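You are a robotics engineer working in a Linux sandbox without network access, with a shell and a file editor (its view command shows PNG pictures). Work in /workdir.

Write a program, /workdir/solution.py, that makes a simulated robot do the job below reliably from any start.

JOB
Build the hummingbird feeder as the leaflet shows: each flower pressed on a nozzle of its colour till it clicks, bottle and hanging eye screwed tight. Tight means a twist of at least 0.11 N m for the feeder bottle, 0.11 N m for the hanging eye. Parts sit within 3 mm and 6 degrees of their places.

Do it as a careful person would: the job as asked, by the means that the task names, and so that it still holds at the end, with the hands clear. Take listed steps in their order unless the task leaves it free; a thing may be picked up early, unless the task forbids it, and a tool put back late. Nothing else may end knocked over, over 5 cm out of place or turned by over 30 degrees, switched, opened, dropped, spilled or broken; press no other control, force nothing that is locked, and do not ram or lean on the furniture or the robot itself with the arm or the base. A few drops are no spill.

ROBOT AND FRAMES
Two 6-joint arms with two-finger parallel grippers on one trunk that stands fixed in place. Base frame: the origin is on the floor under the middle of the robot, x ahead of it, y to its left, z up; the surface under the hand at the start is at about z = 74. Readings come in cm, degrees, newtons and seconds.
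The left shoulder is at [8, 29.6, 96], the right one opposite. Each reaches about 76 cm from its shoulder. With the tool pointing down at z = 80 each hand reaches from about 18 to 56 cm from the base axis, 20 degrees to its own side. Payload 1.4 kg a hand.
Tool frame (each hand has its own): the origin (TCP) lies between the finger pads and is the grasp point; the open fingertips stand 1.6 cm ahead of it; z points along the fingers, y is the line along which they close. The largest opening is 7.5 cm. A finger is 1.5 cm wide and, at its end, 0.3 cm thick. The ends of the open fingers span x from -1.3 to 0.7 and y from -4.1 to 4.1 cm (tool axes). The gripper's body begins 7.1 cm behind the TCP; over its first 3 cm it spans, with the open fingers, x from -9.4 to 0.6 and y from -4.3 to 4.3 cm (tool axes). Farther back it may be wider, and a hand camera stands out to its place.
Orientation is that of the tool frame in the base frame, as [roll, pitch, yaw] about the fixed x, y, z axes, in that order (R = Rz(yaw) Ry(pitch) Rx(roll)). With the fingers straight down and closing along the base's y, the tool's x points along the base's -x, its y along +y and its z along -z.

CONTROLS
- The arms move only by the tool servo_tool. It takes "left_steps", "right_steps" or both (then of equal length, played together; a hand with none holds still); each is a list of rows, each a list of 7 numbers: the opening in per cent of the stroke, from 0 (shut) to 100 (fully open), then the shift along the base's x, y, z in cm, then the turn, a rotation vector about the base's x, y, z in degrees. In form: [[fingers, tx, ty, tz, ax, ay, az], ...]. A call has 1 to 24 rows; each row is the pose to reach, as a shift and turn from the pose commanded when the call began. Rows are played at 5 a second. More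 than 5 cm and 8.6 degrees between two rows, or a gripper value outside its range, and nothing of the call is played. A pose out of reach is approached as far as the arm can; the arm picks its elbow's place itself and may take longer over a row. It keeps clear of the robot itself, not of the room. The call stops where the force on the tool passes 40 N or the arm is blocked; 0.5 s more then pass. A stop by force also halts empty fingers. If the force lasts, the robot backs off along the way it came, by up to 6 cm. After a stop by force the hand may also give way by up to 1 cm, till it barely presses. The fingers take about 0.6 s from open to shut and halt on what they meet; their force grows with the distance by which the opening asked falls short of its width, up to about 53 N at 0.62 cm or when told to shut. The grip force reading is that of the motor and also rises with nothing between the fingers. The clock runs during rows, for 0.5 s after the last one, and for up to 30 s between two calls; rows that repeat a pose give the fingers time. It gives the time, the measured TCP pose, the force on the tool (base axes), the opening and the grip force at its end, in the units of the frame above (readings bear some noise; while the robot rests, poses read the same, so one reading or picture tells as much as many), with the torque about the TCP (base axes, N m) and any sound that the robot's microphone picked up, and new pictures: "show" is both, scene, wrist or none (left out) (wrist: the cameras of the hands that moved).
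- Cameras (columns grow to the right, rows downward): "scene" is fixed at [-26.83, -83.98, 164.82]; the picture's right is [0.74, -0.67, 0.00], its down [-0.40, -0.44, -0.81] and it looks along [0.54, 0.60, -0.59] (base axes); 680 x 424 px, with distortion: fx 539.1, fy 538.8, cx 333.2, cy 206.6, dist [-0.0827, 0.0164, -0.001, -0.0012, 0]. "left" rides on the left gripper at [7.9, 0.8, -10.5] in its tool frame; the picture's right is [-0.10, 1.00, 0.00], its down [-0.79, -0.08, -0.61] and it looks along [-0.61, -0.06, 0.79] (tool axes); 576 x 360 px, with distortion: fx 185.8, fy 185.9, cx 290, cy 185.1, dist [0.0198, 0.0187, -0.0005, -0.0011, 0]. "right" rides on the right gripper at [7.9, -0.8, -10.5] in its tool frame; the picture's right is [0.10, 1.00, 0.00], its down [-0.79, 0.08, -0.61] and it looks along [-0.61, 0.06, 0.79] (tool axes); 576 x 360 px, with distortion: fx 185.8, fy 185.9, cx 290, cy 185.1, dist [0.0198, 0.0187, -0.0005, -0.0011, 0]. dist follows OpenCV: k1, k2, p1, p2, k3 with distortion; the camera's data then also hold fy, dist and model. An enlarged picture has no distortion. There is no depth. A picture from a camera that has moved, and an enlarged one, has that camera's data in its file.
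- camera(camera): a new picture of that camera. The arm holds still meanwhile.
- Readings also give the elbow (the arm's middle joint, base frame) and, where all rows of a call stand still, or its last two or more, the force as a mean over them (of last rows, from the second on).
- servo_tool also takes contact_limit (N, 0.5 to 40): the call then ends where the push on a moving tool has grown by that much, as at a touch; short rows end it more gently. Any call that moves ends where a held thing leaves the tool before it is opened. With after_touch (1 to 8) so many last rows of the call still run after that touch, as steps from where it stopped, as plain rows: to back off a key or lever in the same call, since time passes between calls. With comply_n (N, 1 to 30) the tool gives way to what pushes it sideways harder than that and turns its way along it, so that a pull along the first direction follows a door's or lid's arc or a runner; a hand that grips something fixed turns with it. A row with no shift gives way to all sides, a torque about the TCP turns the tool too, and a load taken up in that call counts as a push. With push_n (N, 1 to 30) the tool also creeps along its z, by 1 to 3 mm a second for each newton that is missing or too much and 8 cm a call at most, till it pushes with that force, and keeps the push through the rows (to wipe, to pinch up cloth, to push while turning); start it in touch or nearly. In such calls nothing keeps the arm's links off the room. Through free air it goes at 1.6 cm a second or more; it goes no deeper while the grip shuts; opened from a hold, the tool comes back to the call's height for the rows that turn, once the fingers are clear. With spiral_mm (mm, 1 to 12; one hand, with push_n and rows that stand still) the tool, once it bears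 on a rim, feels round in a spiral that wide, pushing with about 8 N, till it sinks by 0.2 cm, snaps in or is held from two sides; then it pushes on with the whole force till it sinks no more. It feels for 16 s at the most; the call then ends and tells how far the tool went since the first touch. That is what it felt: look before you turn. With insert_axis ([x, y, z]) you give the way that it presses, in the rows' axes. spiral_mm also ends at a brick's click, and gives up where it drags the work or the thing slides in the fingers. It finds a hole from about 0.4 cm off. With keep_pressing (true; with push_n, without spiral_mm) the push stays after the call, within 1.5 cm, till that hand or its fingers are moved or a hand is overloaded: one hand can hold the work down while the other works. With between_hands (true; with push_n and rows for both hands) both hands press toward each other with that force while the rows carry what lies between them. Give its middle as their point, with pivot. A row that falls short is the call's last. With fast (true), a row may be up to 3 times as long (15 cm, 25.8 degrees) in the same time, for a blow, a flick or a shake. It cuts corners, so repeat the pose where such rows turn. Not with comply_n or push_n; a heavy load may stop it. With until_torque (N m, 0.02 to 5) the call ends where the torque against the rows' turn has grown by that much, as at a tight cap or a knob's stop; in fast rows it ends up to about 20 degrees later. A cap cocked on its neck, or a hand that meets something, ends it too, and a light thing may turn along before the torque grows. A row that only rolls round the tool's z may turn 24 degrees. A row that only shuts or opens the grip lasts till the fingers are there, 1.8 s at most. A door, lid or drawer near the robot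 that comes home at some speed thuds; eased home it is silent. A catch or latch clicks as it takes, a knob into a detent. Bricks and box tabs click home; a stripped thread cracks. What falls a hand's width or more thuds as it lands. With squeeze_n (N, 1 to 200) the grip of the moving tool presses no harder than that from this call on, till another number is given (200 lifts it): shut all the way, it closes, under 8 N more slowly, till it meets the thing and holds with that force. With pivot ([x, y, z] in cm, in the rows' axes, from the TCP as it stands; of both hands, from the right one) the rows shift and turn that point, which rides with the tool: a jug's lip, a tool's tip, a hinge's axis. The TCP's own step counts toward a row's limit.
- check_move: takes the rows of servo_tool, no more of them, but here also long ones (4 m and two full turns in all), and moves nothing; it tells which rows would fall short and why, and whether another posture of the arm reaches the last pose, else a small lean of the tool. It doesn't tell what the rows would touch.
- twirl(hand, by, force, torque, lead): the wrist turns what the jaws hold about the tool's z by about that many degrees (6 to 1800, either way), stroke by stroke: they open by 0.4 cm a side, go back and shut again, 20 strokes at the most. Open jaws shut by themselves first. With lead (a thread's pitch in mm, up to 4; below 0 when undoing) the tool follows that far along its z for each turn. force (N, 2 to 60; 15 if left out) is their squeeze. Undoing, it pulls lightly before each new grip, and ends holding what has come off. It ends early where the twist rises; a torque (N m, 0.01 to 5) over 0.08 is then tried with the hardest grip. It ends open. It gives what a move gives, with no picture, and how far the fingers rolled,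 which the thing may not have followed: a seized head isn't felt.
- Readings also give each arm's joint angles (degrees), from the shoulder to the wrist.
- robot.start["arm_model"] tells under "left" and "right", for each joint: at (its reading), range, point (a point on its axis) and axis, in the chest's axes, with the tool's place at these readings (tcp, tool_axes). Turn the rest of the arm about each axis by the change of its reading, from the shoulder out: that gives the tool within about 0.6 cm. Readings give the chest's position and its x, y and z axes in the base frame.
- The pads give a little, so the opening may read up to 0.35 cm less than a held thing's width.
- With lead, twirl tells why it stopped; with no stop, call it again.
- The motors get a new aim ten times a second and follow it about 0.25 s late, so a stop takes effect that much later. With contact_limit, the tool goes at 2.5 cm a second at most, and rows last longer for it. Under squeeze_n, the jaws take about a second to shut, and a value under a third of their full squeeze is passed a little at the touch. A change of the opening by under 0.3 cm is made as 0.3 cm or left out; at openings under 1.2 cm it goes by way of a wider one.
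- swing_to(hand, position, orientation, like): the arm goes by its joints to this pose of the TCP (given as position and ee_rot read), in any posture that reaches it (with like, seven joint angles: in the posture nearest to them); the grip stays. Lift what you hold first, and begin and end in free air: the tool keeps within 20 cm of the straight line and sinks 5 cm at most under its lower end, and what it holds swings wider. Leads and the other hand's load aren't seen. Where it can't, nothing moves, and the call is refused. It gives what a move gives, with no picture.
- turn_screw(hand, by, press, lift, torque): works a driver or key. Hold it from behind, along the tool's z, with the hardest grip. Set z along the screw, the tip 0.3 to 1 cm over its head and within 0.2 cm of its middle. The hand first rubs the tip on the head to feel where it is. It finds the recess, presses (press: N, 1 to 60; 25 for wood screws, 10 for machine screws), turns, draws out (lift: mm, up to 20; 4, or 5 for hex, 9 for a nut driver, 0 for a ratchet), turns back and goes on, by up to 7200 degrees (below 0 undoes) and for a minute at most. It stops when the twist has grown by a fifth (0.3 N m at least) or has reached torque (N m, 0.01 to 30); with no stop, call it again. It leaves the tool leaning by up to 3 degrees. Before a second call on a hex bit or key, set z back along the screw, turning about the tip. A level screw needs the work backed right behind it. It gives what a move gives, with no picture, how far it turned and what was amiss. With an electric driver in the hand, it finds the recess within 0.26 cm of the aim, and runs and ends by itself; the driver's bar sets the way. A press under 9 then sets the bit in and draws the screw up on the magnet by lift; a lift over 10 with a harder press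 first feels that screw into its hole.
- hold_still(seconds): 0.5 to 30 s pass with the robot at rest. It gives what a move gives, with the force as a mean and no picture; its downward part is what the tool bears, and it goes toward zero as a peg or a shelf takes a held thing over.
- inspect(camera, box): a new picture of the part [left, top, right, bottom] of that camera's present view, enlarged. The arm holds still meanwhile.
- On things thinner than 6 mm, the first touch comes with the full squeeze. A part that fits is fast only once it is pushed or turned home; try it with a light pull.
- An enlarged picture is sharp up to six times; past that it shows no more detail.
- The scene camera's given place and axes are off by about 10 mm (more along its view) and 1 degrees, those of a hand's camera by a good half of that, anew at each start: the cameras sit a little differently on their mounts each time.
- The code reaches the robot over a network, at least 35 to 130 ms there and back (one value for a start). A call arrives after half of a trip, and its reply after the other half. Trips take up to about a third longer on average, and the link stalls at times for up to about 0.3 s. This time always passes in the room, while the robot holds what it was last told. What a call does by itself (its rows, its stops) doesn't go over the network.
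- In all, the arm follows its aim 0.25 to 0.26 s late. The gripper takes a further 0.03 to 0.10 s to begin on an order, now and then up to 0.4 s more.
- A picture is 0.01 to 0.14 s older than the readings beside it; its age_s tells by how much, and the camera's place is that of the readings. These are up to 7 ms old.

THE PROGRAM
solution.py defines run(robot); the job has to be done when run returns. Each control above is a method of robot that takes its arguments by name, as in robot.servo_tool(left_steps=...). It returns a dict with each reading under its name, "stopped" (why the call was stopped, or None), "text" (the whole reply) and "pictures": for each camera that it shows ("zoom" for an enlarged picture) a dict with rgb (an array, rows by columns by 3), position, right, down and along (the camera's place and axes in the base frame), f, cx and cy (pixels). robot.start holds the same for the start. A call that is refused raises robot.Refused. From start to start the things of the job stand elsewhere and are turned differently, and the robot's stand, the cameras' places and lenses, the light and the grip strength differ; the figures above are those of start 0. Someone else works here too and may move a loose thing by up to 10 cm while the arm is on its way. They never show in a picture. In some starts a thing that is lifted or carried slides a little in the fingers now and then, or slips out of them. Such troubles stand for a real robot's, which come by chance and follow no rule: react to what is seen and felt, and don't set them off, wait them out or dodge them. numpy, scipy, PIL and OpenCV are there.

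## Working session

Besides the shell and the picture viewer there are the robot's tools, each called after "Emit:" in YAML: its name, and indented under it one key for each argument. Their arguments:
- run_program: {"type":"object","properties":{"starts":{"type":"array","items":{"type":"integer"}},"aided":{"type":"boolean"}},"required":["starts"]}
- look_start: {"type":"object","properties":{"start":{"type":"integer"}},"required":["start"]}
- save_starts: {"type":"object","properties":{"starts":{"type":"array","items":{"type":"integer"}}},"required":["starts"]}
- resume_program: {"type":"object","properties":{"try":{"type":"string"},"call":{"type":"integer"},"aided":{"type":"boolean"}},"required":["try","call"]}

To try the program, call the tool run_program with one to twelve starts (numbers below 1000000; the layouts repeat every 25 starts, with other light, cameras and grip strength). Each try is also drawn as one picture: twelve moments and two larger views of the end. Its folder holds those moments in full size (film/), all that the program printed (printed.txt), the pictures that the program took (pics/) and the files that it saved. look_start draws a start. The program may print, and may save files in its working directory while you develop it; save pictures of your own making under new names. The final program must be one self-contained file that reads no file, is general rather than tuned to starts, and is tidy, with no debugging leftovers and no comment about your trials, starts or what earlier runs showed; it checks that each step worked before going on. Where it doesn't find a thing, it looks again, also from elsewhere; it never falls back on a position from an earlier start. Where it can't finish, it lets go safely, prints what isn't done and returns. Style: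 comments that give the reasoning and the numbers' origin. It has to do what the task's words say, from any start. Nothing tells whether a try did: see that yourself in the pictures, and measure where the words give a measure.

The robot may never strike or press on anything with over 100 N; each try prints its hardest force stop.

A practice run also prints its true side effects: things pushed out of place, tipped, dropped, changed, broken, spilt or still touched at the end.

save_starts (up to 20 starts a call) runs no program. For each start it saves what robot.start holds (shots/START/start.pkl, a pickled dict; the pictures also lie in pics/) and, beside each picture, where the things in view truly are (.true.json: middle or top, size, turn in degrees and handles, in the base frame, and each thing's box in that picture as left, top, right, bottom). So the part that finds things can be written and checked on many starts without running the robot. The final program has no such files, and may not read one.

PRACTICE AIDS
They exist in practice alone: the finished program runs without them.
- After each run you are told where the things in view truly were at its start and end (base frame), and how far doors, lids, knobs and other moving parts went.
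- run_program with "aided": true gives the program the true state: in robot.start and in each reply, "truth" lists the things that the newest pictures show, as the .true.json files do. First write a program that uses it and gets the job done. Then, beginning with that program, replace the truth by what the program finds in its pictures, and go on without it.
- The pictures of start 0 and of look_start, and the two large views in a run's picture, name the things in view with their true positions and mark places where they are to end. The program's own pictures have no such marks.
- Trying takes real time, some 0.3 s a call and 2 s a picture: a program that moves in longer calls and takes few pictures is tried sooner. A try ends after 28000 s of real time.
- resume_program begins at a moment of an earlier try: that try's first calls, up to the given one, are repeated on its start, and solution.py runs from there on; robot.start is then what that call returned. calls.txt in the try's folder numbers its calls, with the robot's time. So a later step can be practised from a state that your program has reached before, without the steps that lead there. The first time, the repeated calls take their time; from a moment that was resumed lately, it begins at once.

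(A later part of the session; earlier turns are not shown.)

```bash
cd /workdir; wc -l src/* dev/*.py; cat src/10_geometry.py src/20_shapes.py
```

```text
   169 src/10_geometry.py
   208 src/20_shapes.py
   202 src/30_vision.py
    78 src/35_search.py
   122 src/40_beliefs.py
   175 src/50_arm.py
   200 src/60_bench.py
   112 src/65_survey.py
   150 src/70_handling.py
    28 dev/a1.py
    24 dev/a2.py
    34 dev/a3.py
     8 dev/a4.py
    34 dev/a5.py
    12 dev/a6.py
    47 dev/a7.py
    41 dev/a8.py
    23 dev/a9.py
    16 dev/b1.py
    11 dev/b2.py
    14 dev/b3.py
    11 dev/b4.py
    20 dev/core.py
    28 dev/d2.py
     9 dev/d3.py
    37 dev/dims.py
    19 dev/e1.py
    31 dev/e2.py
    27 dev/e3.py
    19 dev/e4.py
    23 dev/e5.py
   122 dev/harness.py
    17 dev/k0.py
     8 dev/kfit.py
    57 dev/kin.py
    52 dev/lib0.py
    14 dev/mont.py
     6 dev/off.py
    12 dev/plot.py
     7 dev/rec.py
    48 dev/s1.py
    15 dev/s10.py
    35 dev/s2.py
    15 dev/s3.py
    14 dev/s4.py
     8 dev/s5.py
    24 dev/s6.py
     8 dev/s7.py
    16 dev/s8.py
     3 dev/s9.py
    31 dev/shapes0.py
    15 dev/t1.py
    11 dev/t2.py
    29 dev/vis0.py
   133 dev/vis1.py
    13 dev/x1.py
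    21 dev/x10.py
    23 dev/x2.py
    25 dev/x3.py
     8 dev/x4.py
    13 dev/x5.py
    24 dev/x6.py
    19 dev/x7.py
     8 dev/x8.py
    29 dev/x9.py
    16 dev/xl.py
  2831 total
import itertools

import cv2
import numpy as np
from scipy import ndimage
from scipy.spatial import ConvexHull
from scipy.spatial.transform import Rotation

TABLE_Z = 74.0
UP = np.array([0.0, 0.0, 1.0])


class Trouble(Exception):
    """A step did not work; the text says what was seen or felt."""


# ---------------------------------------------------------------- geometry
# Lengths are in cm, angles in degrees; a pose is a 4 x 4 matrix.

def rot(vector):
    return cv2.Rodrigues(np.radians(np.asarray(vector, float)))[0]


def rotvec(R):
    return np.degrees(Rotation.from_matrix(R).as_rotvec())


def rx(angle):
    return rot([angle, 0, 0])


def ry(angle):
    return rot([0, angle, 0])


def rz(angle):
    return rot([0, 0, angle])


def pose(place=(0, 0, 0), R=np.eye(3)):
    T = np.eye(4)
    T[:3, :3], T[:3, 3] = R, place
    return T


def inverse(T):
    return pose(-T[:3, :3].T @ T[:3, 3], T[:3, :3].T)


def apply(T, points):
    return np.asarray(points, float) @ T[:3, :3].T + T[:3, 3]


def shifted(T, shift):
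    return pose(T[:3, 3] + shift, T[:3, :3])


def nudged(T, change, about=(0, 0, 0)):
    """T shifted by change[:3] and turned by change[3:] round its own point `about`."""
    R = rot(change[3:]) @ T[:3, :3]
    return pose(apply(T, about) + change[:3] - R @ about, R)


def change_between(A, B, about=(0, 0, 0)):
    """The change for which nudged(A, change, about) is B."""
    return np.r_[apply(B, about) - apply(A, about), rotvec(B[:3, :3] @ A[:3, :3].T)]


def length(vector):
    return np.linalg.norm(vector, axis=-1)


def unit(vector):
    return vector / (length(vector)[..., None] + 1e-12)


def heading(vector):
    return np.degrees(np.arctan2(vector[1], vector[0]))


def angle_between(a, b):
    return np.degrees(np.arccos(np.clip(unit(a) @ unit(b), -1, 1)))


def turn_onto(a, b):
    """The shortest rotation that takes direction a to direction b."""
    return rot(unit(np.cross(a, b)) * angle_between(a, b))


def wrapped(angle, period=360):
    return (angle + period / 2) % period - period / 2


def grid(*axes):
    return np.stack(np.meshgrid(*axes, indexing='ij'), -1).reshape(-1, len(axes))


def circle(radius, z, count):
    t = np.arange(count) * 2 * np.pi / count
    return np.c_[radius * np.cos(t), radius * np.sin(t), np.full(count, z)]


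def slopes(function, x, step=0.01):
    """The Jacobian of function at x, with the elements of x along the last axis."""
    here = function(x)
    return np.stack([(function(x + step * e) - here) / step for e in np.eye(len(x))], -1)


# -------------------------------------------------------------- kinematics
# Link lengths and joint ranges are those of robot.start["arm_model"]. The six joints are
# counted as yaw, shoulder, elbow, wrist pitch, wrist side and roll.

SIDE = {'left': 1, 'right': -1}
UPPER_ARM, FOREARM, WRIST_LINK = 26.4, np.array([24.5, 0, 6.0]), 7.4
WRIST_TO_TCP = np.array([4.4, 0, 16.63])
STRAIGHT_ELBOW = np.degrees(np.arctan2(FOREARM[2], FOREARM[0]))
JOINT_LOW = np.array([-110, -88, STRAIGHT_ELBOW + 4, -88, -88, -118])
JOINT_HIGH = np.array([110, 118, 175, 88, 88, 118])
DOWN = np.diag([-1.0, 1.0, -1.0])


def arm_foot(side):
    """The point of the arm's yaw axis at the shoulder's height."""
    return np.array([6.0, 30.0 * SIDE[side], 96.0])


def skeleton(side, q):
    """The places of shoulder, elbow and both wrist joints, and the tool's pose."""
    R = rz(q[0])
    shoulder = arm_foot(side) + 2 * R[:, 0]
    elbow = shoulder + R @ ry(q[1]) @ UP * UPPER_ARM
    pitch = elbow + R @ ry(q[1] + q[2] - 90) @ FOREARM
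    R = R @ ry(q[1] + q[2] + q[3] - 180)
    wrist = pitch - WRIST_LINK * R[:, 2]
    R = R @ rx(q[4]) @ rz(q[5]) @ DOWN
    return np.array([shoulder, elbow, pitch, wrist]), pose(wrist + R @ WRIST_TO_TCP, R)


def forward(side, q):
    return skeleton(side, q)[1]


def joints_for(side, T):
    """The joint angles for a tool pose; beyond its reach the arm comes out straight."""
    wrist = apply(T, -WRIST_TO_TCP) - arm_foot(side)
    yaw = heading(wrist)
    M = rz(-yaw) @ T[:3, :3] @ DOWN
    lean, roll = np.arctan2(M[0, 2], M[2, 2]), np.arctan2(M[1, 0], M[1, 1])
    out = np.hypot(wrist[0], wrist[1]) - 2 + WRIST_LINK * np.sin(lean)
    up = wrist[2] + WRIST_LINK * np.cos(lean)
    fore = length(FOREARM)
    bend = np.arccos(np.clip((out ** 2 + up ** 2 - UPPER_ARM ** 2 - fore ** 2) / (2 * UPPER_ARM * fore), -1, 1))
    shoulder = np.arctan2(out, up) - np.arctan2(fore * np.sin(bend), UPPER_ARM + fore * np.cos(bend))
    shoulder, bend, lean, aside, roll = np.degrees([shoulder, bend, lean, np.arcsin(np.clip(-M[1, 2], -1, 1)), roll])
    elbow = bend + STRAIGHT_ELBOW
    return np.array([yaw, shoulder, elbow, lean + 180 - shoulder - elbow, aside, roll])


def leeway(q):
    """How far the joint nearest to an end of its range is from that end."""
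    return min((q - JOINT_LOW).min(), (JOINT_HIGH - q).min())


def hand_axes(azimuth, tilt=0):
    """Tool axes with the fingers closing level, tilted from straight down towards `azimuth`.

    The hand's camera is on the side opposite to `azimuth`, so a positive tilt lowers it.
    """
    return rz(azimuth) @ ry(-tilt) @ DOWN


# ------------------------------------------------------------------ shapes

GROUND, RED, YELLOW, WHITE, GREEN, DARK_GREEN, PINK, ORANGE, BROWN, DARK, UNKNOWN = range(11)
# How each colour differs from the grey table in the three channels of View.tints.
TINT = np.array([[0, 0, 0], [.5, .25, 0], [.1, .42, .1], [.01, .02, .19], [-.24, .02, -.08],
                 [-.32, .02, -.3], [.06, .02, .13], [.38, .35, 0], [.15, .17, -.04], [0, 0, -.15], [0, 0, 0]])


class Lathe:
    """A solid of revolution, given by its (radius, height) profile."""

    def __init__(self, colour, profile, T=np.eye(4)):
        self.colour, self.profile, self.T, self.back = colour, np.array(profile, float), T, inverse(T)
        r, z = self.profile.T
        self.middle = apply(T, [0, 0, (z.min() + z.max()) / 2])
        self.radius = np.hypot(r.max(), np.ptp(z) / 2) + 0.01

    def cast(self, origin, rays):
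        """The distance along each ray to the surface (infinite where it misses), and the normal there."""
        o, d = apply(self.back, origin), rays @ self.T[:3, :3]
        (r0, z0), (dr, dz) = self.profile[:-1].T, np.diff(self.profile, axis=0).T
        flat = np.abs(dz) < 1e-6
        slope = dr / np.where(flat, 1, dz)
        e, g = r0 + slope * (o[2] - z0), slope * d[:, 2:]
        dd, od, oo = (d[:, :2] ** 2).sum(1)[:, None], (d[:, :2] @ o[:2])[:, None], o[:2] @ o[:2]
        a, b, c = dd - g * g, od - e * g, oo - e * e
        best = np.full(a.shape, np.inf)
        with np.errstate(all='ignore'):
            root = np.sqrt(b * b - a * c)
            for t in ((-b - root) / a, (-b + root) / a):
                t = np.where(flat, (z0 - o[2]) / d[:, 2:], t)
                share = np.where(flat, (np.sqrt(oo + t * (2 * od + t * dd)) - r0) / dr, (o[2] + t * d[:, 2:] - z0) / dz)
                best = np.where((share >= 0) & (share <= 1) & (t > 0), np.minimum(best, t), best)
        t, face = best.min(1), best.argmin(1)
        out = unit((o + np.minimum(t, 1e3)[:, None] * d) * [1, 1, 0])
        normals = unit(out * dz[face, None] - UP * dr[face, None])
        return t, (normals * -np.sign((normals * d).sum(1, keepdims=True))) @ self.T[:3, :3].T

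    def contours(self, origin, spacing):
        """Points and directions of all lines that may show as edges from `origin`."""
        o, points, directions = apply(self.back, origin), [], []
        for r, z in np.unique(self.profile[self.profile[:, 0] > 0].round(6), axis=0):
            ring = circle(r, z, int(np.clip(2 * np.pi * r / spacing, 12, 110)))
            points.append(ring)
            directions.append(np.cross(UP, ring) / r)
        for (r0, z0), (r1, z1) in zip(self.profile, self.profile[1:]):
            if abs(z1 - z0) < 0.15:
                continue
            cosine = (r0 + (r1 - r0) / (z1 - z0) * (o[2] - z0)) / max(length(o[:2]), 1e-6)
            for sign in (1, -1) if abs(cosine) < 1 else ():
                out = rz(heading(o) + sign * np.degrees(np.arccos(cosine)))[:, 0]
                line = along(out * r0 + UP * z0, out * r1 + UP * z1, spacing)
                points.append(line[0])
                directions.append(line[1])
        return apply(self.T, np.vstack(points)), np.vstack(directions) @ self.T[:3, :3].T


class Block:
    """A convex solid, given by its corners."""

    def __init__(self, colour, corners):
        self.colour, self.corners = colour, np.array(corners, float)
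        hull = ConvexHull(self.corners)
        self.planes = hull.equations
        self.edges = {tuple(sorted(np.delete(face, k))) for i, face in enumerate(hull.simplices) for k in range(3)
                      if self.planes[i, :3] @ self.planes[hull.neighbors[i, k], :3] < 0.9999}
        self.middle = self.corners.mean(0)
        self.radius = length(self.corners - self.middle).max()

    def cast(self, origin, rays):
        rate = rays @ self.planes[:, :3].T + 1e-12
        t = -(self.planes[:, :3] @ origin + self.planes[:, 3]) / rate
        entries = np.where(rate < 0, t, -np.inf)
        enter, leave = entries.max(1), np.where(rate > 0, t, np.inf).min(1)
        return np.where((enter < leave) & (enter > 0), enter, np.inf), self.planes[entries.argmax(1), :3]

    def contours(self, origin, spacing):
        lines = [along(*self.corners[list(edge)], spacing) for edge in sorted(self.edges)]
        return [np.vstack(part) for part in zip(*lines)]


def along(a, b, spacing):
    """Evenly spaced points between a and b, each with the line's direction."""
    count = int(np.clip(length(b - a) / spacing, 1, 25))
    return a + ((np.arange(count) + 0.5) / count)[:, None] * (b - a), np.tile(unit(b - a), (count, 1))


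def cast(bodies, origin, rays):
    """Distance, colour and tint of what each ray meets first among (solids, pose) bodies."""
    distance, colour, facing = np.full(len(rays), np.inf), np.full(len(rays), GROUND), np.ones(len(rays))
    for solids, T in bodies:
        o, d = apply(inverse(T), origin), rays @ T[:3, :3]
        for solid in solids:
            v = solid.middle - o
            near = np.flatnonzero(v @ v - np.maximum(d @ v, 0) ** 2 < solid.radius ** 2)
            if len(near):
                t, normals = solid.cast(o, d[near])
                nearer = t < distance[near]
                hit = near[nearer]
                distance[hit], colour[hit], facing[hit] = t[nearer], solid.colour, normals[nearer] @ T[2, :3]
    # Most light comes from above: an upright face gets about 60 % of what a level one gets.
    shade = np.where(np.isin(colour, (GROUND, DARK, PINK, GREEN, DARK_GREEN)), 0, np.clip(facing, 0, 1) - 1)
    return distance, colour, TINT[colour] + np.outer(shade, [0, 0, 0.14])


def cylinder(colour, r, z0, z1, T=np.eye(4)):
    return Lathe(colour, [(0, z0), (r, z0), (r, z1), (0, z1)], T)


def rod(a, b, r):
    return cylinder(UNKNOWN, r, -r / 2, length(b - a) + r / 2, pose(a, turn_onto(UP, b - a)))


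class Part:
    """One kind of part: what it looks like and what room it takes.

    Its frame has z along its axis and the origin in the middle of its foot as it sits in the
    feeder. `bulk` lists (radius, bottom, top) of cylinders that enclose it, and `period` is the
    turn about its axis after which it looks the same (0 for a round part).
    """

    def __init__(self, name, colour, solids, bulk, period=0):
        self.name, self.colour, self.solids, self.bulk, self.period = name, colour, solids, np.array(bulk), period
        self.radius, self.height = self.bulk[:, 0].max(), self.bulk[:, 2].max()
        r, z0, z1 = self.bulk.T
        self.middle = UP * np.average((z0 + z1) / 2, weights=r * (z1 - z0))
        self.skin = np.vstack([circle(r, z, int(6 + 3 * r)) for r, z0, z1 in bulk
                               for z in np.linspace(z0, z1, int(2 + (z1 - z0) / 2))])


def flower_part(name, colour):
    arc = np.radians(np.linspace(-86, 86, 9))
    petal = np.array([(0, 0, 1.46)] + [(.915 + .74 * np.cos(t), .74 * np.sin(t), z) for t in arc for z in (1.58, 2.03)])
    solids = [cylinder(colour, .9, 0, 1.46), cylinder(ORANGE, .355, 1.46, 1.85)]
    solids += [Block(colour, petal @ rz(72 * k).T) for k in range(5)]
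    return Part(name, colour, solids, [(.9, 0, 1.46), (1.65, 1.46, 2.03)], 72)


def nozzle_place(k):
    """Where nozzle k stands on the cover; even ones are yellow, odd ones white."""
    return rz(60 * k) @ [4.795, 0, 0] + UP * .4


# The sizes of the kit's parts, measured in enlarged pictures.
PERCH = [(8.42 + .2 * np.cos(t), 1.25 + .2 * np.sin(t)) for t in np.linspace(0, 2 * np.pi, 9)]
NOZZLE = [(1.13, 0), (.39, 0), (.39, .67), (.25, .86), (0, .86)]
BASIN = Part('basin', RED,
             [Lathe(RED, [(6.33, 2.62), (5.93, 2.62), (4.5, .38), (1.6, .38), (1.6, 5.42), (0, 5.42)]), Lathe(RED, PERCH),
              Lathe(GROUND, [(4.8, 0), (6.32, 2.61)])],  # from outside the bowl looks as grey as the table
             [(8.65, 0, 1.45), (6.35, 0, 2.6), (1.6, 0, 5.42)])
COVER = Part('cover', RED,
             [Lathe(RED, [(1.77, 0), (6.45, 0), (6.45, .28), (2.23, .28), (2.23, 1.72), (1.77, 1.72), (1.77, 0)]),
              *[Lathe((YELLOW, WHITE)[k % 2], NOZZLE, pose(nozzle_place(k))) for k in range(6)]],
             [(6.45, 0, .4), (2.25, 0, 1.75)], 120)
YELLOW_FLOWER, WHITE_FLOWER = flower_part('yellow flower', YELLOW), flower_part('white flower', WHITE)
BOTTLE = Part('bottle', PINK,
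              [cylinder(WHITE, 2.21, 0, 1.42), cylinder(WHITE, .41, 12, 16.6),
               Lathe(PINK, [(1.8, 1.42), (2.81, 3.2), (2.81, 10.4), (1.2, 12), (0, 12)])],
              [(2.25, 0, 2.3), (2.8, 2.3, 11), (2, 11, 12), (.4, 12, 16.6)])
HOOD = Part('hood', RED, [Lathe(RED, [(0, 1.8), (6.2, 0), (6.2, .2), (1.36, 2.1), (1.36, 3.33), (0, 3.33)])],
            [(6.2, 0, .7), (4.8, 0, 1.4), (3, 0, 2), (1.35, 0, 3.36)])
CUP = Part('ant cup', GREEN,
           [Lathe(GREEN, [(0, 0), (2.23, 0), (2.23, 1.88), (1.9, 1.88)]), Lathe(GREEN, [(.78, 1.9), (.44, 1.9)]),
            Lathe(DARK_GREEN, [(1.9, 1.88), (1.9, .3), (.78, .3), (.78, 1.9)]), Lathe(DARK_GREEN, [(.44, 1.9), (.44, 0)])],
           [(2.23, 0, 1.95)])
RING = [(.79, -.43), (1.35, -.43), (1.41, -.1), (1.41, .1), (1.35, .43), (.79, .43), (.79, -.43)]
EYE = Part('hanging eye', WHITE,
           [Lathe(WHITE, [(.42, 0), (1.2, 0), (1.2, 1.04), (.9, 1.48), (0, 1.48)]), Lathe(DARK, [(0, 0), (.42, 0)]),
            Lathe(WHITE, RING, pose([0, 0, 2.67], ry(90)))],
           [(1.3, 0, 3.99)], 180)
# Not part of the kit: a dish with a white ball in it, to be left alone and not taken for a white part.
BALL = [(1.67 * np.sin(t), 2.3 - 1.67 * np.cos(t)) for t in np.linspace(0, np.pi, 9)]
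DISH = Part('dish', BROWN, [Lathe(BROWN, [(1.8, 0), (3, 1.2), (3.55, 2.8), (3.3, 2.8), (2.7, 1.3), (0, .5)]), Lathe(WHITE, BALL)],
            [(3.7, 0, 4)])

# Cuts through a finger in the tool frame, as its own camera shows it: z, thickness, x of the
# back edge. The front face is flat.
FINGER_CUTS = np.array([(1.52, .27, -.7), (-.5, .62, -2.32), (-1.24, .75, -2.75), (-3.3, 1.62, -3.97), (-5.6, 3.3, -9)])
FINGER_FRONT = .46
PALM = Block(UNKNOWN, grid([-9.4, .6], [-4.6, 4.6], [-14, -7.1]))
CAMERA_PLACE = np.array([7.9, 0, -10.5])
# The plate that carries both arms, measured in the scene picture.
PLATFORM = Block(UNKNOWN, grid([-8, 17.8], [-43.5, 43.5], [82, 87.5]))


def finger_corners(cuts, gap, sign):
    return [(x, sign * (gap / 2 + y), z) for z, thick, back in cuts
            for x, y in ((FINGER_FRONT, 0), (FINGER_FRONT, thick), (back, 0), (back, .3 * thick))]


def finger_solids(gap):
    return [Block(colour, finger_corners(FINGER_CUTS[rows], gap, sign)) for sign in (1, -1)
            for colour, rows in ((DARK, slice(0, 3)), (DARK, slice(2, 4)), (UNKNOWN, slice(3, 5)))]


def finger_points(gap):
    z = [-5.6, -4.4, -3.3, -2.2, -1.24, -.5, .2, .9, 1.52]
    cuts = np.array([np.interp(z, FINGER_CUTS[::-1, 0], column[::-1]) for column in FINGER_CUTS.T]).T
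    return np.vstack([finger_corners(cuts, gap, sign) for sign in (1, -1)])


# Balls (x, y, z, radius in the tool frame) that enclose palm, wrist, camera and camera stalk.
HAND_BALLS = np.array([(*p, 1.3) for p in grid(np.linspace(-8.3, -.5, 5), np.linspace(-3.4, 3.4, 5), [-8.3, -10.3, -12.3])]
                      + [(-4.4, 0, z, 3.6) for z in (-14, -16.6)]
                      + [(*CAMERA_PLACE + [0, y, 0], 1.7) for y in (-.8, .8)]
                      + [(x, 0, -12, 1.2) for x in (1.5, 3.5, 5.5)])
```

```bash
cd /workdir; cat src/30_vision.py src/35_search.py
```

```text
# ------------------------------------------------------------------ vision

def picture_pose(picture):
    """The pose of the camera as it was read when the picture was taken."""
    u, _, v = np.linalg.svd(np.array([picture['right'], picture['down'], picture['along']]).T)
    return pose(picture['position'], u @ v)


class View:
    """A picture, with the lens and the believed pose T of the camera that took it."""

    def __init__(self, picture, camera):
        self.camera, self.T = camera, camera.pose()
        self.size = np.array(picture['rgb'].shape[1::-1])
        self.focal = np.array([picture['f'], picture.get('fy', picture['f'])])
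        self.centre = np.array([picture['cx'], picture['cy']])
        self.lens = picture.get('dist', np.zeros(5))
        self.rgb = cv2.GaussianBlur(picture['rgb'].astype(np.float32), (0, 0), 0.7)
        # Redness, yellowness and log brightness: steps in them do not depend on how bright the light is.
        r, g, b = cv2.split(self.rgb)
        total = r + g + b + 12
        tints = np.dstack([(r - g) / total, ((r + g) / 2 - b) / total, 0.3 * np.log(total)])
        self.tints = cv2.GaussianBlur(tints, (0, 0), 0.7)

    @property
    def place(self):
        return self.T[:3, 3]

    def distort(self, xy):
        k1, k2, p1, p2, k3 = self.lens
        x, y = xy[..., 0], xy[..., 1]
        r = np.minimum(x * x + y * y, 4)
        gain = 1 + r * (k1 + r * (k2 + r * k3))
        return np.stack([x * gain + 2 * p1 * x * y + p2 * (r + 2 * x * x),
                         y * gain + p1 * (r + 2 * y * y) + 2 * p2 * x * y], -1)

    def pixels(self, points):
        seen = (np.asarray(points, float) - self.place) @ self.T[:3, :3]
        return self.distort(seen[..., :2] / np.maximum(seen[..., 2:], 1e-3)) * self.focal + self.centre

    def rays(self, pixels):
        aim = (np.asarray(pixels, float) - self.centre) / self.focal
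        xy = aim
        for _ in range(8):
            xy = xy + 0.85 * (aim - self.distort(xy))
        return unit(np.concatenate([xy, np.ones_like(xy[..., :1])], -1) @ self.T[:3, :3].T)

    def at_height(self, pixels, z):
        rays = self.rays(pixels)
        return self.place + rays * (z - self.place[2]) / np.minimum(rays[..., 2:], -1e-3)

    def shows(self, pixels, margin=3):
        return ((pixels > margin) & (pixels < self.size - 1 - margin)).all(-1)

    def scale(self, point):
        """Pixels per cm at a point."""
        return self.focal[0] / max((point - self.place) @ self.T[:3, 2], 1)


def sample(image, pixels):
    return cv2.remap(image, pixels.astype(np.float32), None, cv2.INTER_LINEAR, borderMode=cv2.BORDER_REPLICATE)


class Outline:
    """Points of a body at which the picture should change from one known colour to another."""

    def __init__(self, view, solids, T, others, spacing=4):
        self.view = view
        scale = view.scale(apply(T, solids[0].middle))
        lines = [s.contours(apply(inverse(T), view.place), spacing / scale) for s in solids if s.colour != UNKNOWN]
        local, directions = [np.vstack(part) for part in zip(*lines)]
        points = apply(T, local)
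        pixels = view.pixels(points)
        keep = view.shows(pixels)
        local, directions, points, pixels = local[keep], directions[keep], points[keep], pixels[keep]
        normals = unit(view.pixels(points + 0.01 * directions @ T[:3, :3].T) - pixels)[:, ::-1] * [1, -1]
        rays, distance = unit(points - view.place), length(points - view.place)
        aside = view.rays(pixels + 0.25 * normals) - view.rays(pixels)
        both = cast([(solids, T), *others], view.place, unit(np.vstack([rays - aside, rays + aside])))
        depth, colour, tint = [a.reshape(2, len(rays), *a.shape[1:]) for a in both]
        step = tint[1] - tint[0]
        # A ray a quarter of a pixel inside a round outline meets the surface a little before it.
        in_sight = np.abs(depth.min(0) - distance) < max(0.35, 1.5 / np.sqrt(scale))
        keep = (length(step) > 0.085) & (colour != UNKNOWN).all(0) & in_sight
        self.local, self.normals, step = local[keep], normals[keep], step[keep]
        depth = np.minimum(depth[:, keep], 1e3)
        self.outward = np.where(np.abs(depth[1] - depth[0]) > 0.1, np.sign(depth[1] - depth[0]), 0)
        self.step = step / (step * step).sum(1, keepdims=True)
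        # Sun and shadow can turn a step in brightness round, but not a step in colour.
        self.fickle = length(step[:, :2]) < 0.1
        self.trust = np.where(colour[0] == colour[1], 0.4, 1.0)[keep]

    def __len__(self):
        return len(self.local)

    def rises(self, steps, rows=slice(None)):
        """Steps of tint across the points, as shares of the steps expected there."""
        rise = np.einsum('nsk,nk->ns', steps, self.step[rows])
        return np.where(self.fickle[rows, None], np.maximum(rise, -0.5 * rise), rise)

    def scores(self, pixels, width, rows):
        """How well the steps fit for each of many placings (points x placings x 2)."""
        across = width * self.normals[rows, None]
        steps = sample(self.view.tints, pixels + across) - sample(self.view.tints, pixels - across)
        return np.average(np.tanh(self.rises(steps, rows) / 0.5), 0, self.trust[rows])

    def edges(self, pixels, reach):
        """The matching edge across each point, to a fraction of a pixel, and a weight for it."""
        s = np.arange(-reach - 1.5, reach + 1.6, 0.5)
        line = sample(self.view.tints, pixels[:, None] + s[:, None] * self.normals[:, None])
        rise = self.rises(line[:, 4:] - line[:, :-4])
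        peak = (rise[:, 1:-1] >= rise[:, :-2]) & (rise[:, 1:-1] > rise[:, 2:])
        rise, s = rise[:, 1:-1], s[3:-3]
        merit = np.where(peak, np.tanh(rise / 0.3) * (1 - 0.5 * (s / (reach + 0.5)) ** 2), 0)
        best = merit.argmax(1)
        weight = np.where(merit.max(1) > 0, np.clip((rise[np.arange(len(best)), best] - 0.05) / 0.12, 0, 1), 0)
        # Blur mixes the plain colours evenly, so the edge's exact place is taken from those.
        offset, s = s[best], np.arange(-2, 2.1, 0.5)
        for _ in range(2):
            line = sample(self.view.rgb, pixels[:, None] + (offset[:, None] + s)[..., None] * self.normals[:, None])
            rise = np.maximum(np.einsum('nsk,nk->ns', np.diff(line, axis=1), line[:, -1] - line[:, 0]), 0) ** 3 + 1e-9
            offset = offset + rise @ (s[1:] - 0.25) / rise.sum(1)
        return pixels + offset[:, None] * self.normals, weight


class Fit:
    """Where a body's outline best matches a picture, near the pose `expected`.

    `doubt` is the covariance of the change (see nudged) from that pose; `seen` is a pose that
    is already known to match roughly. The result is the change and its covariance, the share of
    the outline that lies on edges (`quality`) and how many standard deviations the change
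    amounts to (`surprise`).
    """

    def __init__(self, view, solids, about, expected, doubt, others, seen=None):
        self.view, self.solids, self.about, self.expected, self.others = view, solids, about, expected, others
        self.doubt, self.change, self.quality, self.count, self.surprise = doubt, np.zeros(6), 0.0, 0, 0.0
        # The shapes are true to about 0.25 mm.
        self.tolerance = max(0.8, 0.025 * view.scale(apply(expected, about)))
        if seen is not None:
            self.change = change_between(expected, seen, about)
        if seen is not None or self.scan():
            self.refine()

    @property
    def T(self):
        return nudged(self.expected, self.change, self.about)

    def outline(self, spacing=4):
        return Outline(self.view, self.solids, self.T, self.others, spacing)

    def misfit(self, outline, edges, change):
        pixels = self.view.pixels(apply(nudged(self.expected, change, self.about), outline.local))
        return ((pixels - edges) * outline.normals).sum(1)

    def scan(self):
        """Try changes on a grid within three standard deviations, finer each time."""
        outline = self.outline(5)
        if len(outline) < 10:
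            return False
        rows = np.linspace(0, len(outline) - 1, min(len(outline), 90)).astype(int)
        root = np.linalg.cholesky(self.doubt)
        effect = slopes(lambda c: self.misfit(outline, 0, c), np.zeros(6)) @ root
        _, strength, axes = np.linalg.svd(effect / np.sqrt(len(outline)), full_matrices=False)
        best, span = np.zeros(6), 3 * strength
        while span.max() > 1.5:
            pitch = 1.2
            while np.prod(2 * (span // pitch) + 1) > 3000:
                pitch *= 1.1
            trials = best + grid(*[np.arange(-n, n + 1) * pitch for n in span // pitch]) / (strength + 1e-9)
            changes = (trials @ axes) @ root.T
            turns = Rotation.from_rotvec(np.radians(changes[:, 3:])).as_matrix()
            arms = (outline.local[rows] - self.about) @ self.expected[:3, :3].T
            points = np.einsum('sij,nj->nsi', turns, arms) + changes[:, :3] + apply(self.expected, self.about)
            merit = outline.scores(self.view.pixels(points), max(1.5, 0.9 * pitch), rows) - 0.006 * (trials ** 2).sum(1)
            best, self.change = trials[merit.argmax()], changes[merit.argmax()]
            span = np.minimum(span, 1.2 * pitch)
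        return True

    def refine(self):
        """Robust least squares on the edges. A seventh unknown lets all edges lie a little
        outside or inside the true outline, as blur and glare make them."""
        prior = np.zeros((7, 7))
        prior[:6, :6], prior[6, 6] = np.linalg.inv(self.doubt), 1 / (0.4 * self.tolerance) ** 2
        x = np.r_[self.change, 0]
        for reach in np.array([3.5, 2.5, 2, 2]) + self.tolerance - 0.8:
            outline = self.outline()
            if len(outline) < 10:
                return
            edges, weight = outline.edges(self.view.pixels(apply(self.T, outline.local)), reach)
            J = np.c_[slopes(lambda c: self.misfit(outline, edges, c), x[:6]), outline.outward]
            for _ in range(3):
                misfit = self.misfit(outline, edges, x[:6]) + x[6] * outline.outward
                w = 0.5 * weight * outline.trust / (1 + (2 * misfit / reach) ** 2) ** 2 / self.tolerance ** 2
                H = J.T @ (J * w[:, None]) + prior
                x = x - np.linalg.solve(H, J.T @ (w * misfit) + prior @ x)
            self.change = x[:6]
        self.covariance, self.count = np.linalg.inv(H)[:6, :6], len(outline)
        self.quality = np.average((np.abs(misfit) < self.tolerance) & (weight > 0.3), weights=outline.trust)
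        self.surprise = np.sqrt(self.change @ prior[:6, :6] @ self.change)


# ---------------------------------------------------------------- searching

CELL = 0.4
TABLE_CELLS = grid(np.arange(18, 82, CELL), np.arange(-62, 62, CELL), [TABLE_Z]).reshape(160, -1, 3)


def resting(tilt, height):
    """A part at rest on the table: the tilt of its axis and the height of its foot."""
    return pose([0, 0, TABLE_Z + height], ry(tilt))


# The ways in which parts come to rest, the most upright first. They follow from the shapes.
STANDING = resting(0, 0)
FLOWER_RESTS = [STANDING, resting(71, .85), resting(180, 2.03)]
RESTS = {BASIN: [STANDING], COVER: [STANDING], HOOD: [STANDING], DISH: [STANDING],
         CUP: [STANDING, resting(90, 2.23), resting(180, 1.9)], YELLOW_FLOWER: FLOWER_RESTS, WHITE_FLOWER: FLOWER_RESTS,
         BOTTLE: [STANDING, resting(90, 2.81)], EYE: [STANDING, resting(106, 1.45)]}
# The least sum of quality and likeness for a find; it lies between what a part scores and what
# other things score for it. A plain shape also fits on a richer one (the hood on the cover, the
# eye on a flower or the ball), so the rich ones are searched for first.
LEAST_SCORE = {BASIN: 1.48, COVER: 1.5, HOOD: 1.76, CUP: 1.35, YELLOW_FLOWER: 1.38, DISH: 1.12,
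               BOTTLE: 1.38, WHITE_FLOWER: 1.15, EYE: 1.15}


def blobs(view, part, z):
    """Places at the height z where a view has a patch of the part's colour and size, best first."""
    places = TABLE_CELLS + (z - TABLE_Z) * UP
    pixels, tint = view.pixels(places), TINT[part.colour]
    size = min(part.radius, 6) / CELL
    colour = cv2.GaussianBlur(sample(view.tints, pixels) @ tint / (tint @ tint), (0, 0), 0.4 * size)
    # A patch stands out from two thirds of its surroundings; a sunbeam or the leaflet's edge does not.
    around = [ndimage.shift(colour, step[:2], order=0, mode='nearest') for step in circle(1.9 * size, 0, 12)]
    merit = colour - np.sort(around, 0)[-4]
    peaks = (merit == cv2.dilate(merit, np.ones((7, 7)))) & view.shows(pixels) & (merit > 0.09)
    return places[peaks][np.argsort(-merit[peaks])]


def likeness(view, part, T, others):
    """The correlation of the tints in and round a part with those that it should have there.

    It is 0 if more than a quarter of the part is hidden or outside the picture.
    """
    corners, margin = view.pixels(apply(T, part.skin)), 0.8 * view.scale(T[:3, 3]) + 2
    pixels = grid(*np.linspace(corners.min(0) - margin, corners.max(0) + margin, 44).T)
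    rays = view.rays(pixels)
    distance, colour, expected = cast([(part.solids, T)], view.place, rays)
    other_distance, other_colour, _ = cast(others, view.place, rays)
    free = view.shows(pixels, 0) & ((other_distance > distance) | (other_colour == GROUND))
    inside = colour != GROUND
    if (free & inside).sum() <= 0.75 * inside.sum() or (free & ~inside).sum() < 10:
        return 0.0
    seen = sample(view.tints, pixels[None])[0]
    seen = seen - np.median(seen[free & ~inside], 0)
    seen[~inside, 2] = np.maximum(seen[~inside, 2], 0)  # a shadow beside the part does not speak against it
    weights = [1, 1, 0.7]  # sun and shadow make brightness less telling than colour
    return unit((seen[free] * weights).ravel()) @ unit((expected[free] * weights).ravel())


def sighting(view, part, rest, place, others, riders):
    """(score, pose, rest) of a part that rests with its middle near a place, turned in any way.

    `riders` are the bodies that sit on the part, in its frame.
    """
    def fit_near(T, doubt):
        return Fit(view, part.solids, part.middle, T, doubt, others + [(solids, T @ U) for solids, U in riders])

    period = part.period if abs(rest[2, 2]) > 0.99 else 360
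    count = max(1, int(np.ceil(period / 40)))
    place = view.at_height(view.pixels(place), apply(rest, part.middle)[2])
    # A camera that is two degrees off misjudges the distance of a place on the table by 5 %.
    doubt = np.diag([0.2 + 0.1 * max(2 * part.radius, part.height)] * 3 + [2, 2, 1 + period / count / 4]) ** 2
    doubt[:3, :3] += np.outer(place - view.place, place - view.place) * 0.05 ** 2
    turns = [pose(R=rz(period * k / count)) @ rest for k in range(count)]
    best = max((fit_near(shifted(T, place - apply(T, part.middle)), doubt) for T in turns), key=lambda fit: fit.quality)
    best = max(best, fit_near(best.T, doubt / 4), key=lambda fit: fit.quality)
    return best.quality + likeness(view, part, best.T, best.others), best.T, rest
```

```bash
cd /workdir; cat src/40_beliefs.py src/50_arm.py
```

```text
# ----------------------------------------------------------------- beliefs

class Beliefs:
    """One Kalman filter over the errors of arms and cameras and the poses of all parts.

    Its nodes (Scene, Arm, Lens, Thing) each own some of its numbers, and give pose(x) in the
    base frame for any value x of all of them.
    """

    def __init__(self):
        self.x, self.P = np.zeros(0), np.zeros((0, 0))

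    def add(self, deviation, mean=0.0):
        own = np.arange(len(deviation)) + len(self.x)
        self.x, self.P = np.r_[self.x, np.zeros(len(own)) + mean], np.pad(self.P, (0, len(own)))
        self.P[own, own] = np.square(deviation)
        return own

    def fade(self, own, keep, covariance):
        """Keep a share of what is known about some numbers, and add new doubt to them."""
        self.x[own] *= keep
        self.P[own] *= keep
        self.P[:, own] *= keep
        self.P[np.ix_(own, own)] += covariance

    def doubt(self, node, observer, about):
        """How each number moves `node` as seen from `observer`, and the covariance of that."""
        used = np.unique(np.r_[node.numbers(), observer.numbers()])
        here, there = node.pose(), observer.pose()

        def apparent(values):
            x = self.x.copy()
            x[used] = values
            return change_between(here, there @ inverse(observer.pose(x)) @ node.pose(x), about)

        effect = np.zeros((6, len(self.x)))
        effect[:, used] = slopes(apparent, self.x[used])
        return effect, effect @ self.P @ effect.T

    def learn(self, effect, fit):
        gain = self.P @ effect.T @ np.linalg.inv(fit.doubt)
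        self.x = self.x + gain @ fit.change
        self.P = self.P - gain @ (fit.doubt - fit.covariance) @ gain.T
        self.P = (self.P + self.P.T) / 2


class Node:
    """A pose T in the frame of a parent node (or the base frame), with six numbers for its error."""

    about = np.zeros(3)

    def __init__(self, beliefs, parent, T, deviation):
        self.beliefs, self.parent, self.T = beliefs, parent, T
        self.own = beliefs.add(deviation)

    def numbers(self):
        return self.own if self.parent is None else np.r_[self.own, self.parent.numbers()]

    def local(self, x=None):
        return nudged(self.T, (self.beliefs.x if x is None else x)[self.own], self.about)

    def pose(self, x=None):
        return self.local(x) if self.parent is None else self.parent.pose(x) @ self.local(x)

    @property
    def place(self):
        return self.pose()[:3, 3]


class Camera(Node):
    def __init__(self, beliefs, name, arm, T, shift, turn):
        super().__init__(beliefs, arm, T, [shift] * 3 + [turn] * 3)
        self.name = name


class Thing(Node):
    """A part on the table (no parent), in a hand (an Arm) or on the feeder (another Thing)."""

    def __init__(self, beliefs, part):
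        super().__init__(beliefs, None, np.eye(4), np.zeros(6))
        self.part, self.name, self.about = part, part.name, part.middle
        # `rests` are the ways in which it may be resting when it is searched for. Only things
        # whose shape and turn are well known are `tracked`, that is, measured in every picture.
        self.found, self.rests, self.tracked = False, RESTS[part][-1:] if part in (BOTTLE, EYE) else [STANDING], part is not DISH

    @property
    def known(self):
        return self.found and (not isinstance(self.parent, Thing) or self.parent.known)

    @property
    def middle(self):
        return apply(self.pose(), self.about)

    def carriers(self):
        """The things and the arm that this one rests on, nearest first."""
        above = self.parent.carriers() if isinstance(self.parent, Thing) else []
        return [] if self.parent is None else [self.parent] + above

    def put(self, parent, T, deviation):
        """Believe the thing at T in its parent's frame, forgetting where it was before."""
        self.found, self.parent, self.T = True, parent, T
        self.beliefs.fade(self.own, 0, self.covariance(deviation))

    def lose(self):
        """It is somewhere on the table, and may have fallen over."""
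        self.found, self.parent, self.T, self.rests = False, None, self.pose(), RESTS[self.part]

    def unsettle(self, deviation):
        self.beliefs.fade(self.own, 1, self.covariance(deviation))

    def covariance(self, deviation):
        keep = np.eye(6)
        if not self.part.period:
            keep[3:, 3:] -= np.outer(self.T[:3, 2], self.T[:3, 2])
        return keep @ np.diag(np.square(deviation)) @ keep


def on_table(shift, turn, upright=True):
    """The deviations of a thing that rests on the table: it slides and spins, and rocks if it lies."""
    return [shift, shift, 0.02, 0.15, 0.15, turn] if upright else [shift, shift, 0.05, 1.5, 1.5, turn]


# -------------------------------------------------------------------- arms

FULL_GAP = 7.5
EMPTY_GAP = 0.35  # half of the thinnest place that is gripped, the eye's ring
# N m per radian, from the force readings against the joints' lag behind their commands.
JOINT_STIFFNESS = np.array([80, 80, 80, 10, 10, 10])
# What may be wrong in an arm's readings, as (usual value, deviation): the joints' zeros, the
# seat of its foot, the seat of the gripper, sag under its own weight, and a rest that changes
# with the posture. Together they make the 2 to 6 degrees that the readings are said to be off.
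ARM_ERRORS = np.array([(0, 2.2)] * 6
                      + [(0, .8), (0, .8), (0, .6), (-.4, 1), (-1.3, 1), (0, 1)]
                      + [(.1, .15), (0, .15), (-.35, .15), (0, .5), (-.3, .5), (0, .5)]
                      + [(.3, .4), (.3, .4), (.5, .6), (.4, .5)]
                      + [(0, .1)] * 3 + [(0, .25)] * 3)


class Arm:
    """One arm: where its tool truly is, and moves that allow for the joints' friction.

    A joint comes to rest behind its command by `slack` (half of its dead band) in the way it
    last moved, and by `bias` whichever way it moved. Both are added to every command.
    """

    def __init__(self, robot, beliefs, side):
        self.robot, self.beliefs, self.side = robot, beliefs, side
        self.own = beliefs.add(ARM_ERRORS[:, 1], ARM_ERRORS[:, 0])
        self.foot = pose(arm_foot(side) - 6 * UP)
        self.slack, self.bias, self.way = np.array([.27, .8, .55, .35, .35, .45]), np.zeros(6), np.zeros(6)
        self.q, self.opening, self.held, self.heard = None, FULL_GAP, None, ''
        self.read(robot.start)
        self.command = self.aim = self.q
        mount = inverse(forward(side, self.q)) @ picture_pose(robot.start['pictures'][side])
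        self.camera = Camera(beliefs, side, self, mount, 0.5, 0.6)

    def read(self, reply):
        turn = Rotation.from_euler('xyz', reply[self.side + '_ee_rot'], degrees=True).as_matrix()
        q = joints_for(self.side, pose(reply[self.side + '_position'], turn))
        if self.q is not None:
            keep = np.exp(-length(q - self.q) / 30)
            self.beliefs.fade(self.own[22:], keep, (1 - keep ** 2) * np.diag(ARM_ERRORS[22:, 1] ** 2))
        self.q, self.gap, self.twist = q, reply[self.side + '_finger_gap'], reply[self.side + '_torque'][2]

    def numbers(self):
        return self.own

    def pose(self, x=None, q=None):
        """The true pose of the tool at the joint readings q."""
        errors, q = (self.beliefs.x if x is None else x)[self.own], self.q if q is None else q
        places, tool = skeleton(self.side, q)
        levers = (apply(tool, [-4, 0, -9.5]) - places) @ rz(q[0]) / 30
        q = q + errors[:6] + np.r_[0, errors[18:22] * [*levers[:3, 0], -levers[3, 1]], 0]
        T = self.foot @ pose(errors[6:9], rot(errors[9:12])) @ inverse(self.foot) @ forward(self.side, q)
        return nudged(T @ pose(errors[12:15], rot(errors[15:18])), errors[22:])

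    @property
    def place(self):
        return self.pose()[:3, 3]

    def joints(self, T, rounds=2):
        """The joint readings at which the tool truly has the pose T."""
        q = joints_for(self.side, T)
        for _ in range(rounds):
            q = joints_for(self.side, T @ inverse(self.pose(q=q)) @ forward(self.side, q))
        return q

    def bearing(self, point):
        return heading(point[:2] - self.foot[:2, 3])

    def distance(self, point):
        return length(point[..., :2] - self.foot[:2, 3])

    def bodies(self, with_links):
        solids = [(finger_solids(self.gap) + [PALM], self.pose())]
        if with_links:
            T = self.pose()
            chain = [self.foot[:3, 3] - 3 * UP, *skeleton(self.side, self.q)[0], apply(T, [-4.4, 0, -10])]
            links = [rod(a, b, 4.5) for a, b in zip(chain, chain[1:])]
            solids.append((links + [rod(apply(T, [0, 0, -12]), apply(T, CAMERA_PLACE), 1.8)], np.eye(4)))
        return solids

    def send(self, poses, **options):
        """Play commanded poses as rows, in as many calls as it takes."""
        for first in range(0, len(poses), 24):
            start, batch = forward(self.side, self.command), poses[first:first + 24]
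            rows = [[100 * self.opening / FULL_GAP, *change_between(start, T).tolist()] for T in batch]
            try:
                reply = self.robot.servo_tool(**{self.side + '_steps': rows}, **options)
            except self.robot.Refused as refusal:
                self.aim = self.q
                raise Trouble(f'a move of the {self.side} hand was refused: {refusal}') from refusal
            self.read(reply)
            self.command = joints_for(self.side, batch[-1])
            self.heard += reply.get('heard') or ''
            if reply['stopped']:
                self.command, self.aim, self.way = self.q + self.bias, self.q, np.zeros(6)
                raise Trouble(f'the {self.side} hand was stopped: {reply["stopped"]}')
            if self.held is not None and self.gap < EMPTY_GAP:
                self.aim = self.q
                raise Trouble(f'the {self.held.name} has left the {self.side} hand')

    def follow(self, path, pace=3.5, push=None, fast=False):
        """Go through the joint readings in `path`, at most `pace` cm and 7 degrees a row.

        `push` is the force in N with which the tool shall bear down meanwhile; it is 0 for a
        move that may end in a touch and None for one through free air.
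        """
        poses, command, here = [], self.command, self.aim
        moved = np.zeros(6, bool)
        for q in path:
            way = np.where(np.abs(q - here) > 0.1, np.sign(q - here), self.way)
            moved = (np.abs(q - here) > 0.5) | moved & (way == self.way)
            aim = np.clip(q + self.bias + way * self.slack + self.strain(q, push), JOINT_LOW - 3, JOINT_HIGH + 1)
            poses += self.rows_between(command, aim, pace, 20 if fast else 7)
            command, here, self.way = aim, q, way
        self.aim = here
        self.send(poses + poses[-1:], **({'fast': True} if fast else {}))
        if push is None:
            if np.abs(here - self.q).max() < 1.5:
                self.bias = np.clip(self.bias + 0.6 * moved * (here - self.q), -1.5, 1.5)
            else:
                # So far off in free air, the command was not where it was believed to be.
                self.command = self.q + self.bias + self.way * self.slack
            self.aim = self.q

    def strain(self, q, push):
        """How far each joint's command must lead for a force straight down at the TCP."""
        if not push:
            return 0
        levers = slopes(lambda q: forward(self.side, q)[2, 3], q) * np.degrees(0.01)
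        return np.degrees(-push * levers / JOINT_STIFFNESS)

    def rows_between(self, a, b, pace, turn=7):
        count = 1
        while True:
            poses = [forward(self.side, q) for q in np.linspace(a, b, count + 1)]
            steps = np.array([change_between(A, B) for A, B in zip(poses, poses[1:])])
            excess = max(length(steps[:, :3]).max() / pace, length(steps[:, 3:]).max() / turn)
            if excess <= 1:
                return poses[1:]
            count = int(count * excess) + 1

    def line(self, T):
        """Joint readings along the straight way to T."""
        start = self.pose(q=self.aim)
        change = change_between(start, T)
        count = int(1 + max(length(change[:3]) / 2, length(change[3:]) / 10))
        return [self.joints(nudged(start, change * (k + 1) / count)) for k in range(count)]

    def slide(self, T, pace=1.0, push=None):
        self.follow(self.line(T), pace, push)

    def settle(self, T, onward, tolerance=0.12):
        """Come to T with every joint's slack taken up in the way it must move next, along `onward`."""
        for _ in range(4):
            q = self.joints(T)
            way = np.where(self.joints(shifted(T, onward)) >= q, 1, -1)
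            self.follow([q - 0.7 * way, q], 1.5)
            miss = self.place - T[:3, 3]
            if length(np.cross(miss, unit(onward))) < tolerance and length(miss) < 2.5 * tolerance:
                break

    def grip(self, opening, **options):
        self.opening = float(np.clip(opening, 0, FULL_GAP))
        self.send([forward(self.side, self.command)] * 3, **options)

    def learn_slack(self):
        """Rock all joints by more than their dead band and see how far they stay behind."""
        middle, lags = self.command, []
        for way in (1, -1, 1, -1):
            self.send(self.rows_between(self.command, middle + way * np.array([2, 2, -2, 2, -2, 2]), 1.5))
            lags.append(self.command - self.q)
        self.slack = 0.25 * self.slack + 0.75 * np.abs(np.array([1, -1, 1, -1]) @ lags) / 4
        self.bias, self.aim = np.mean(lags, 0), self.q
```

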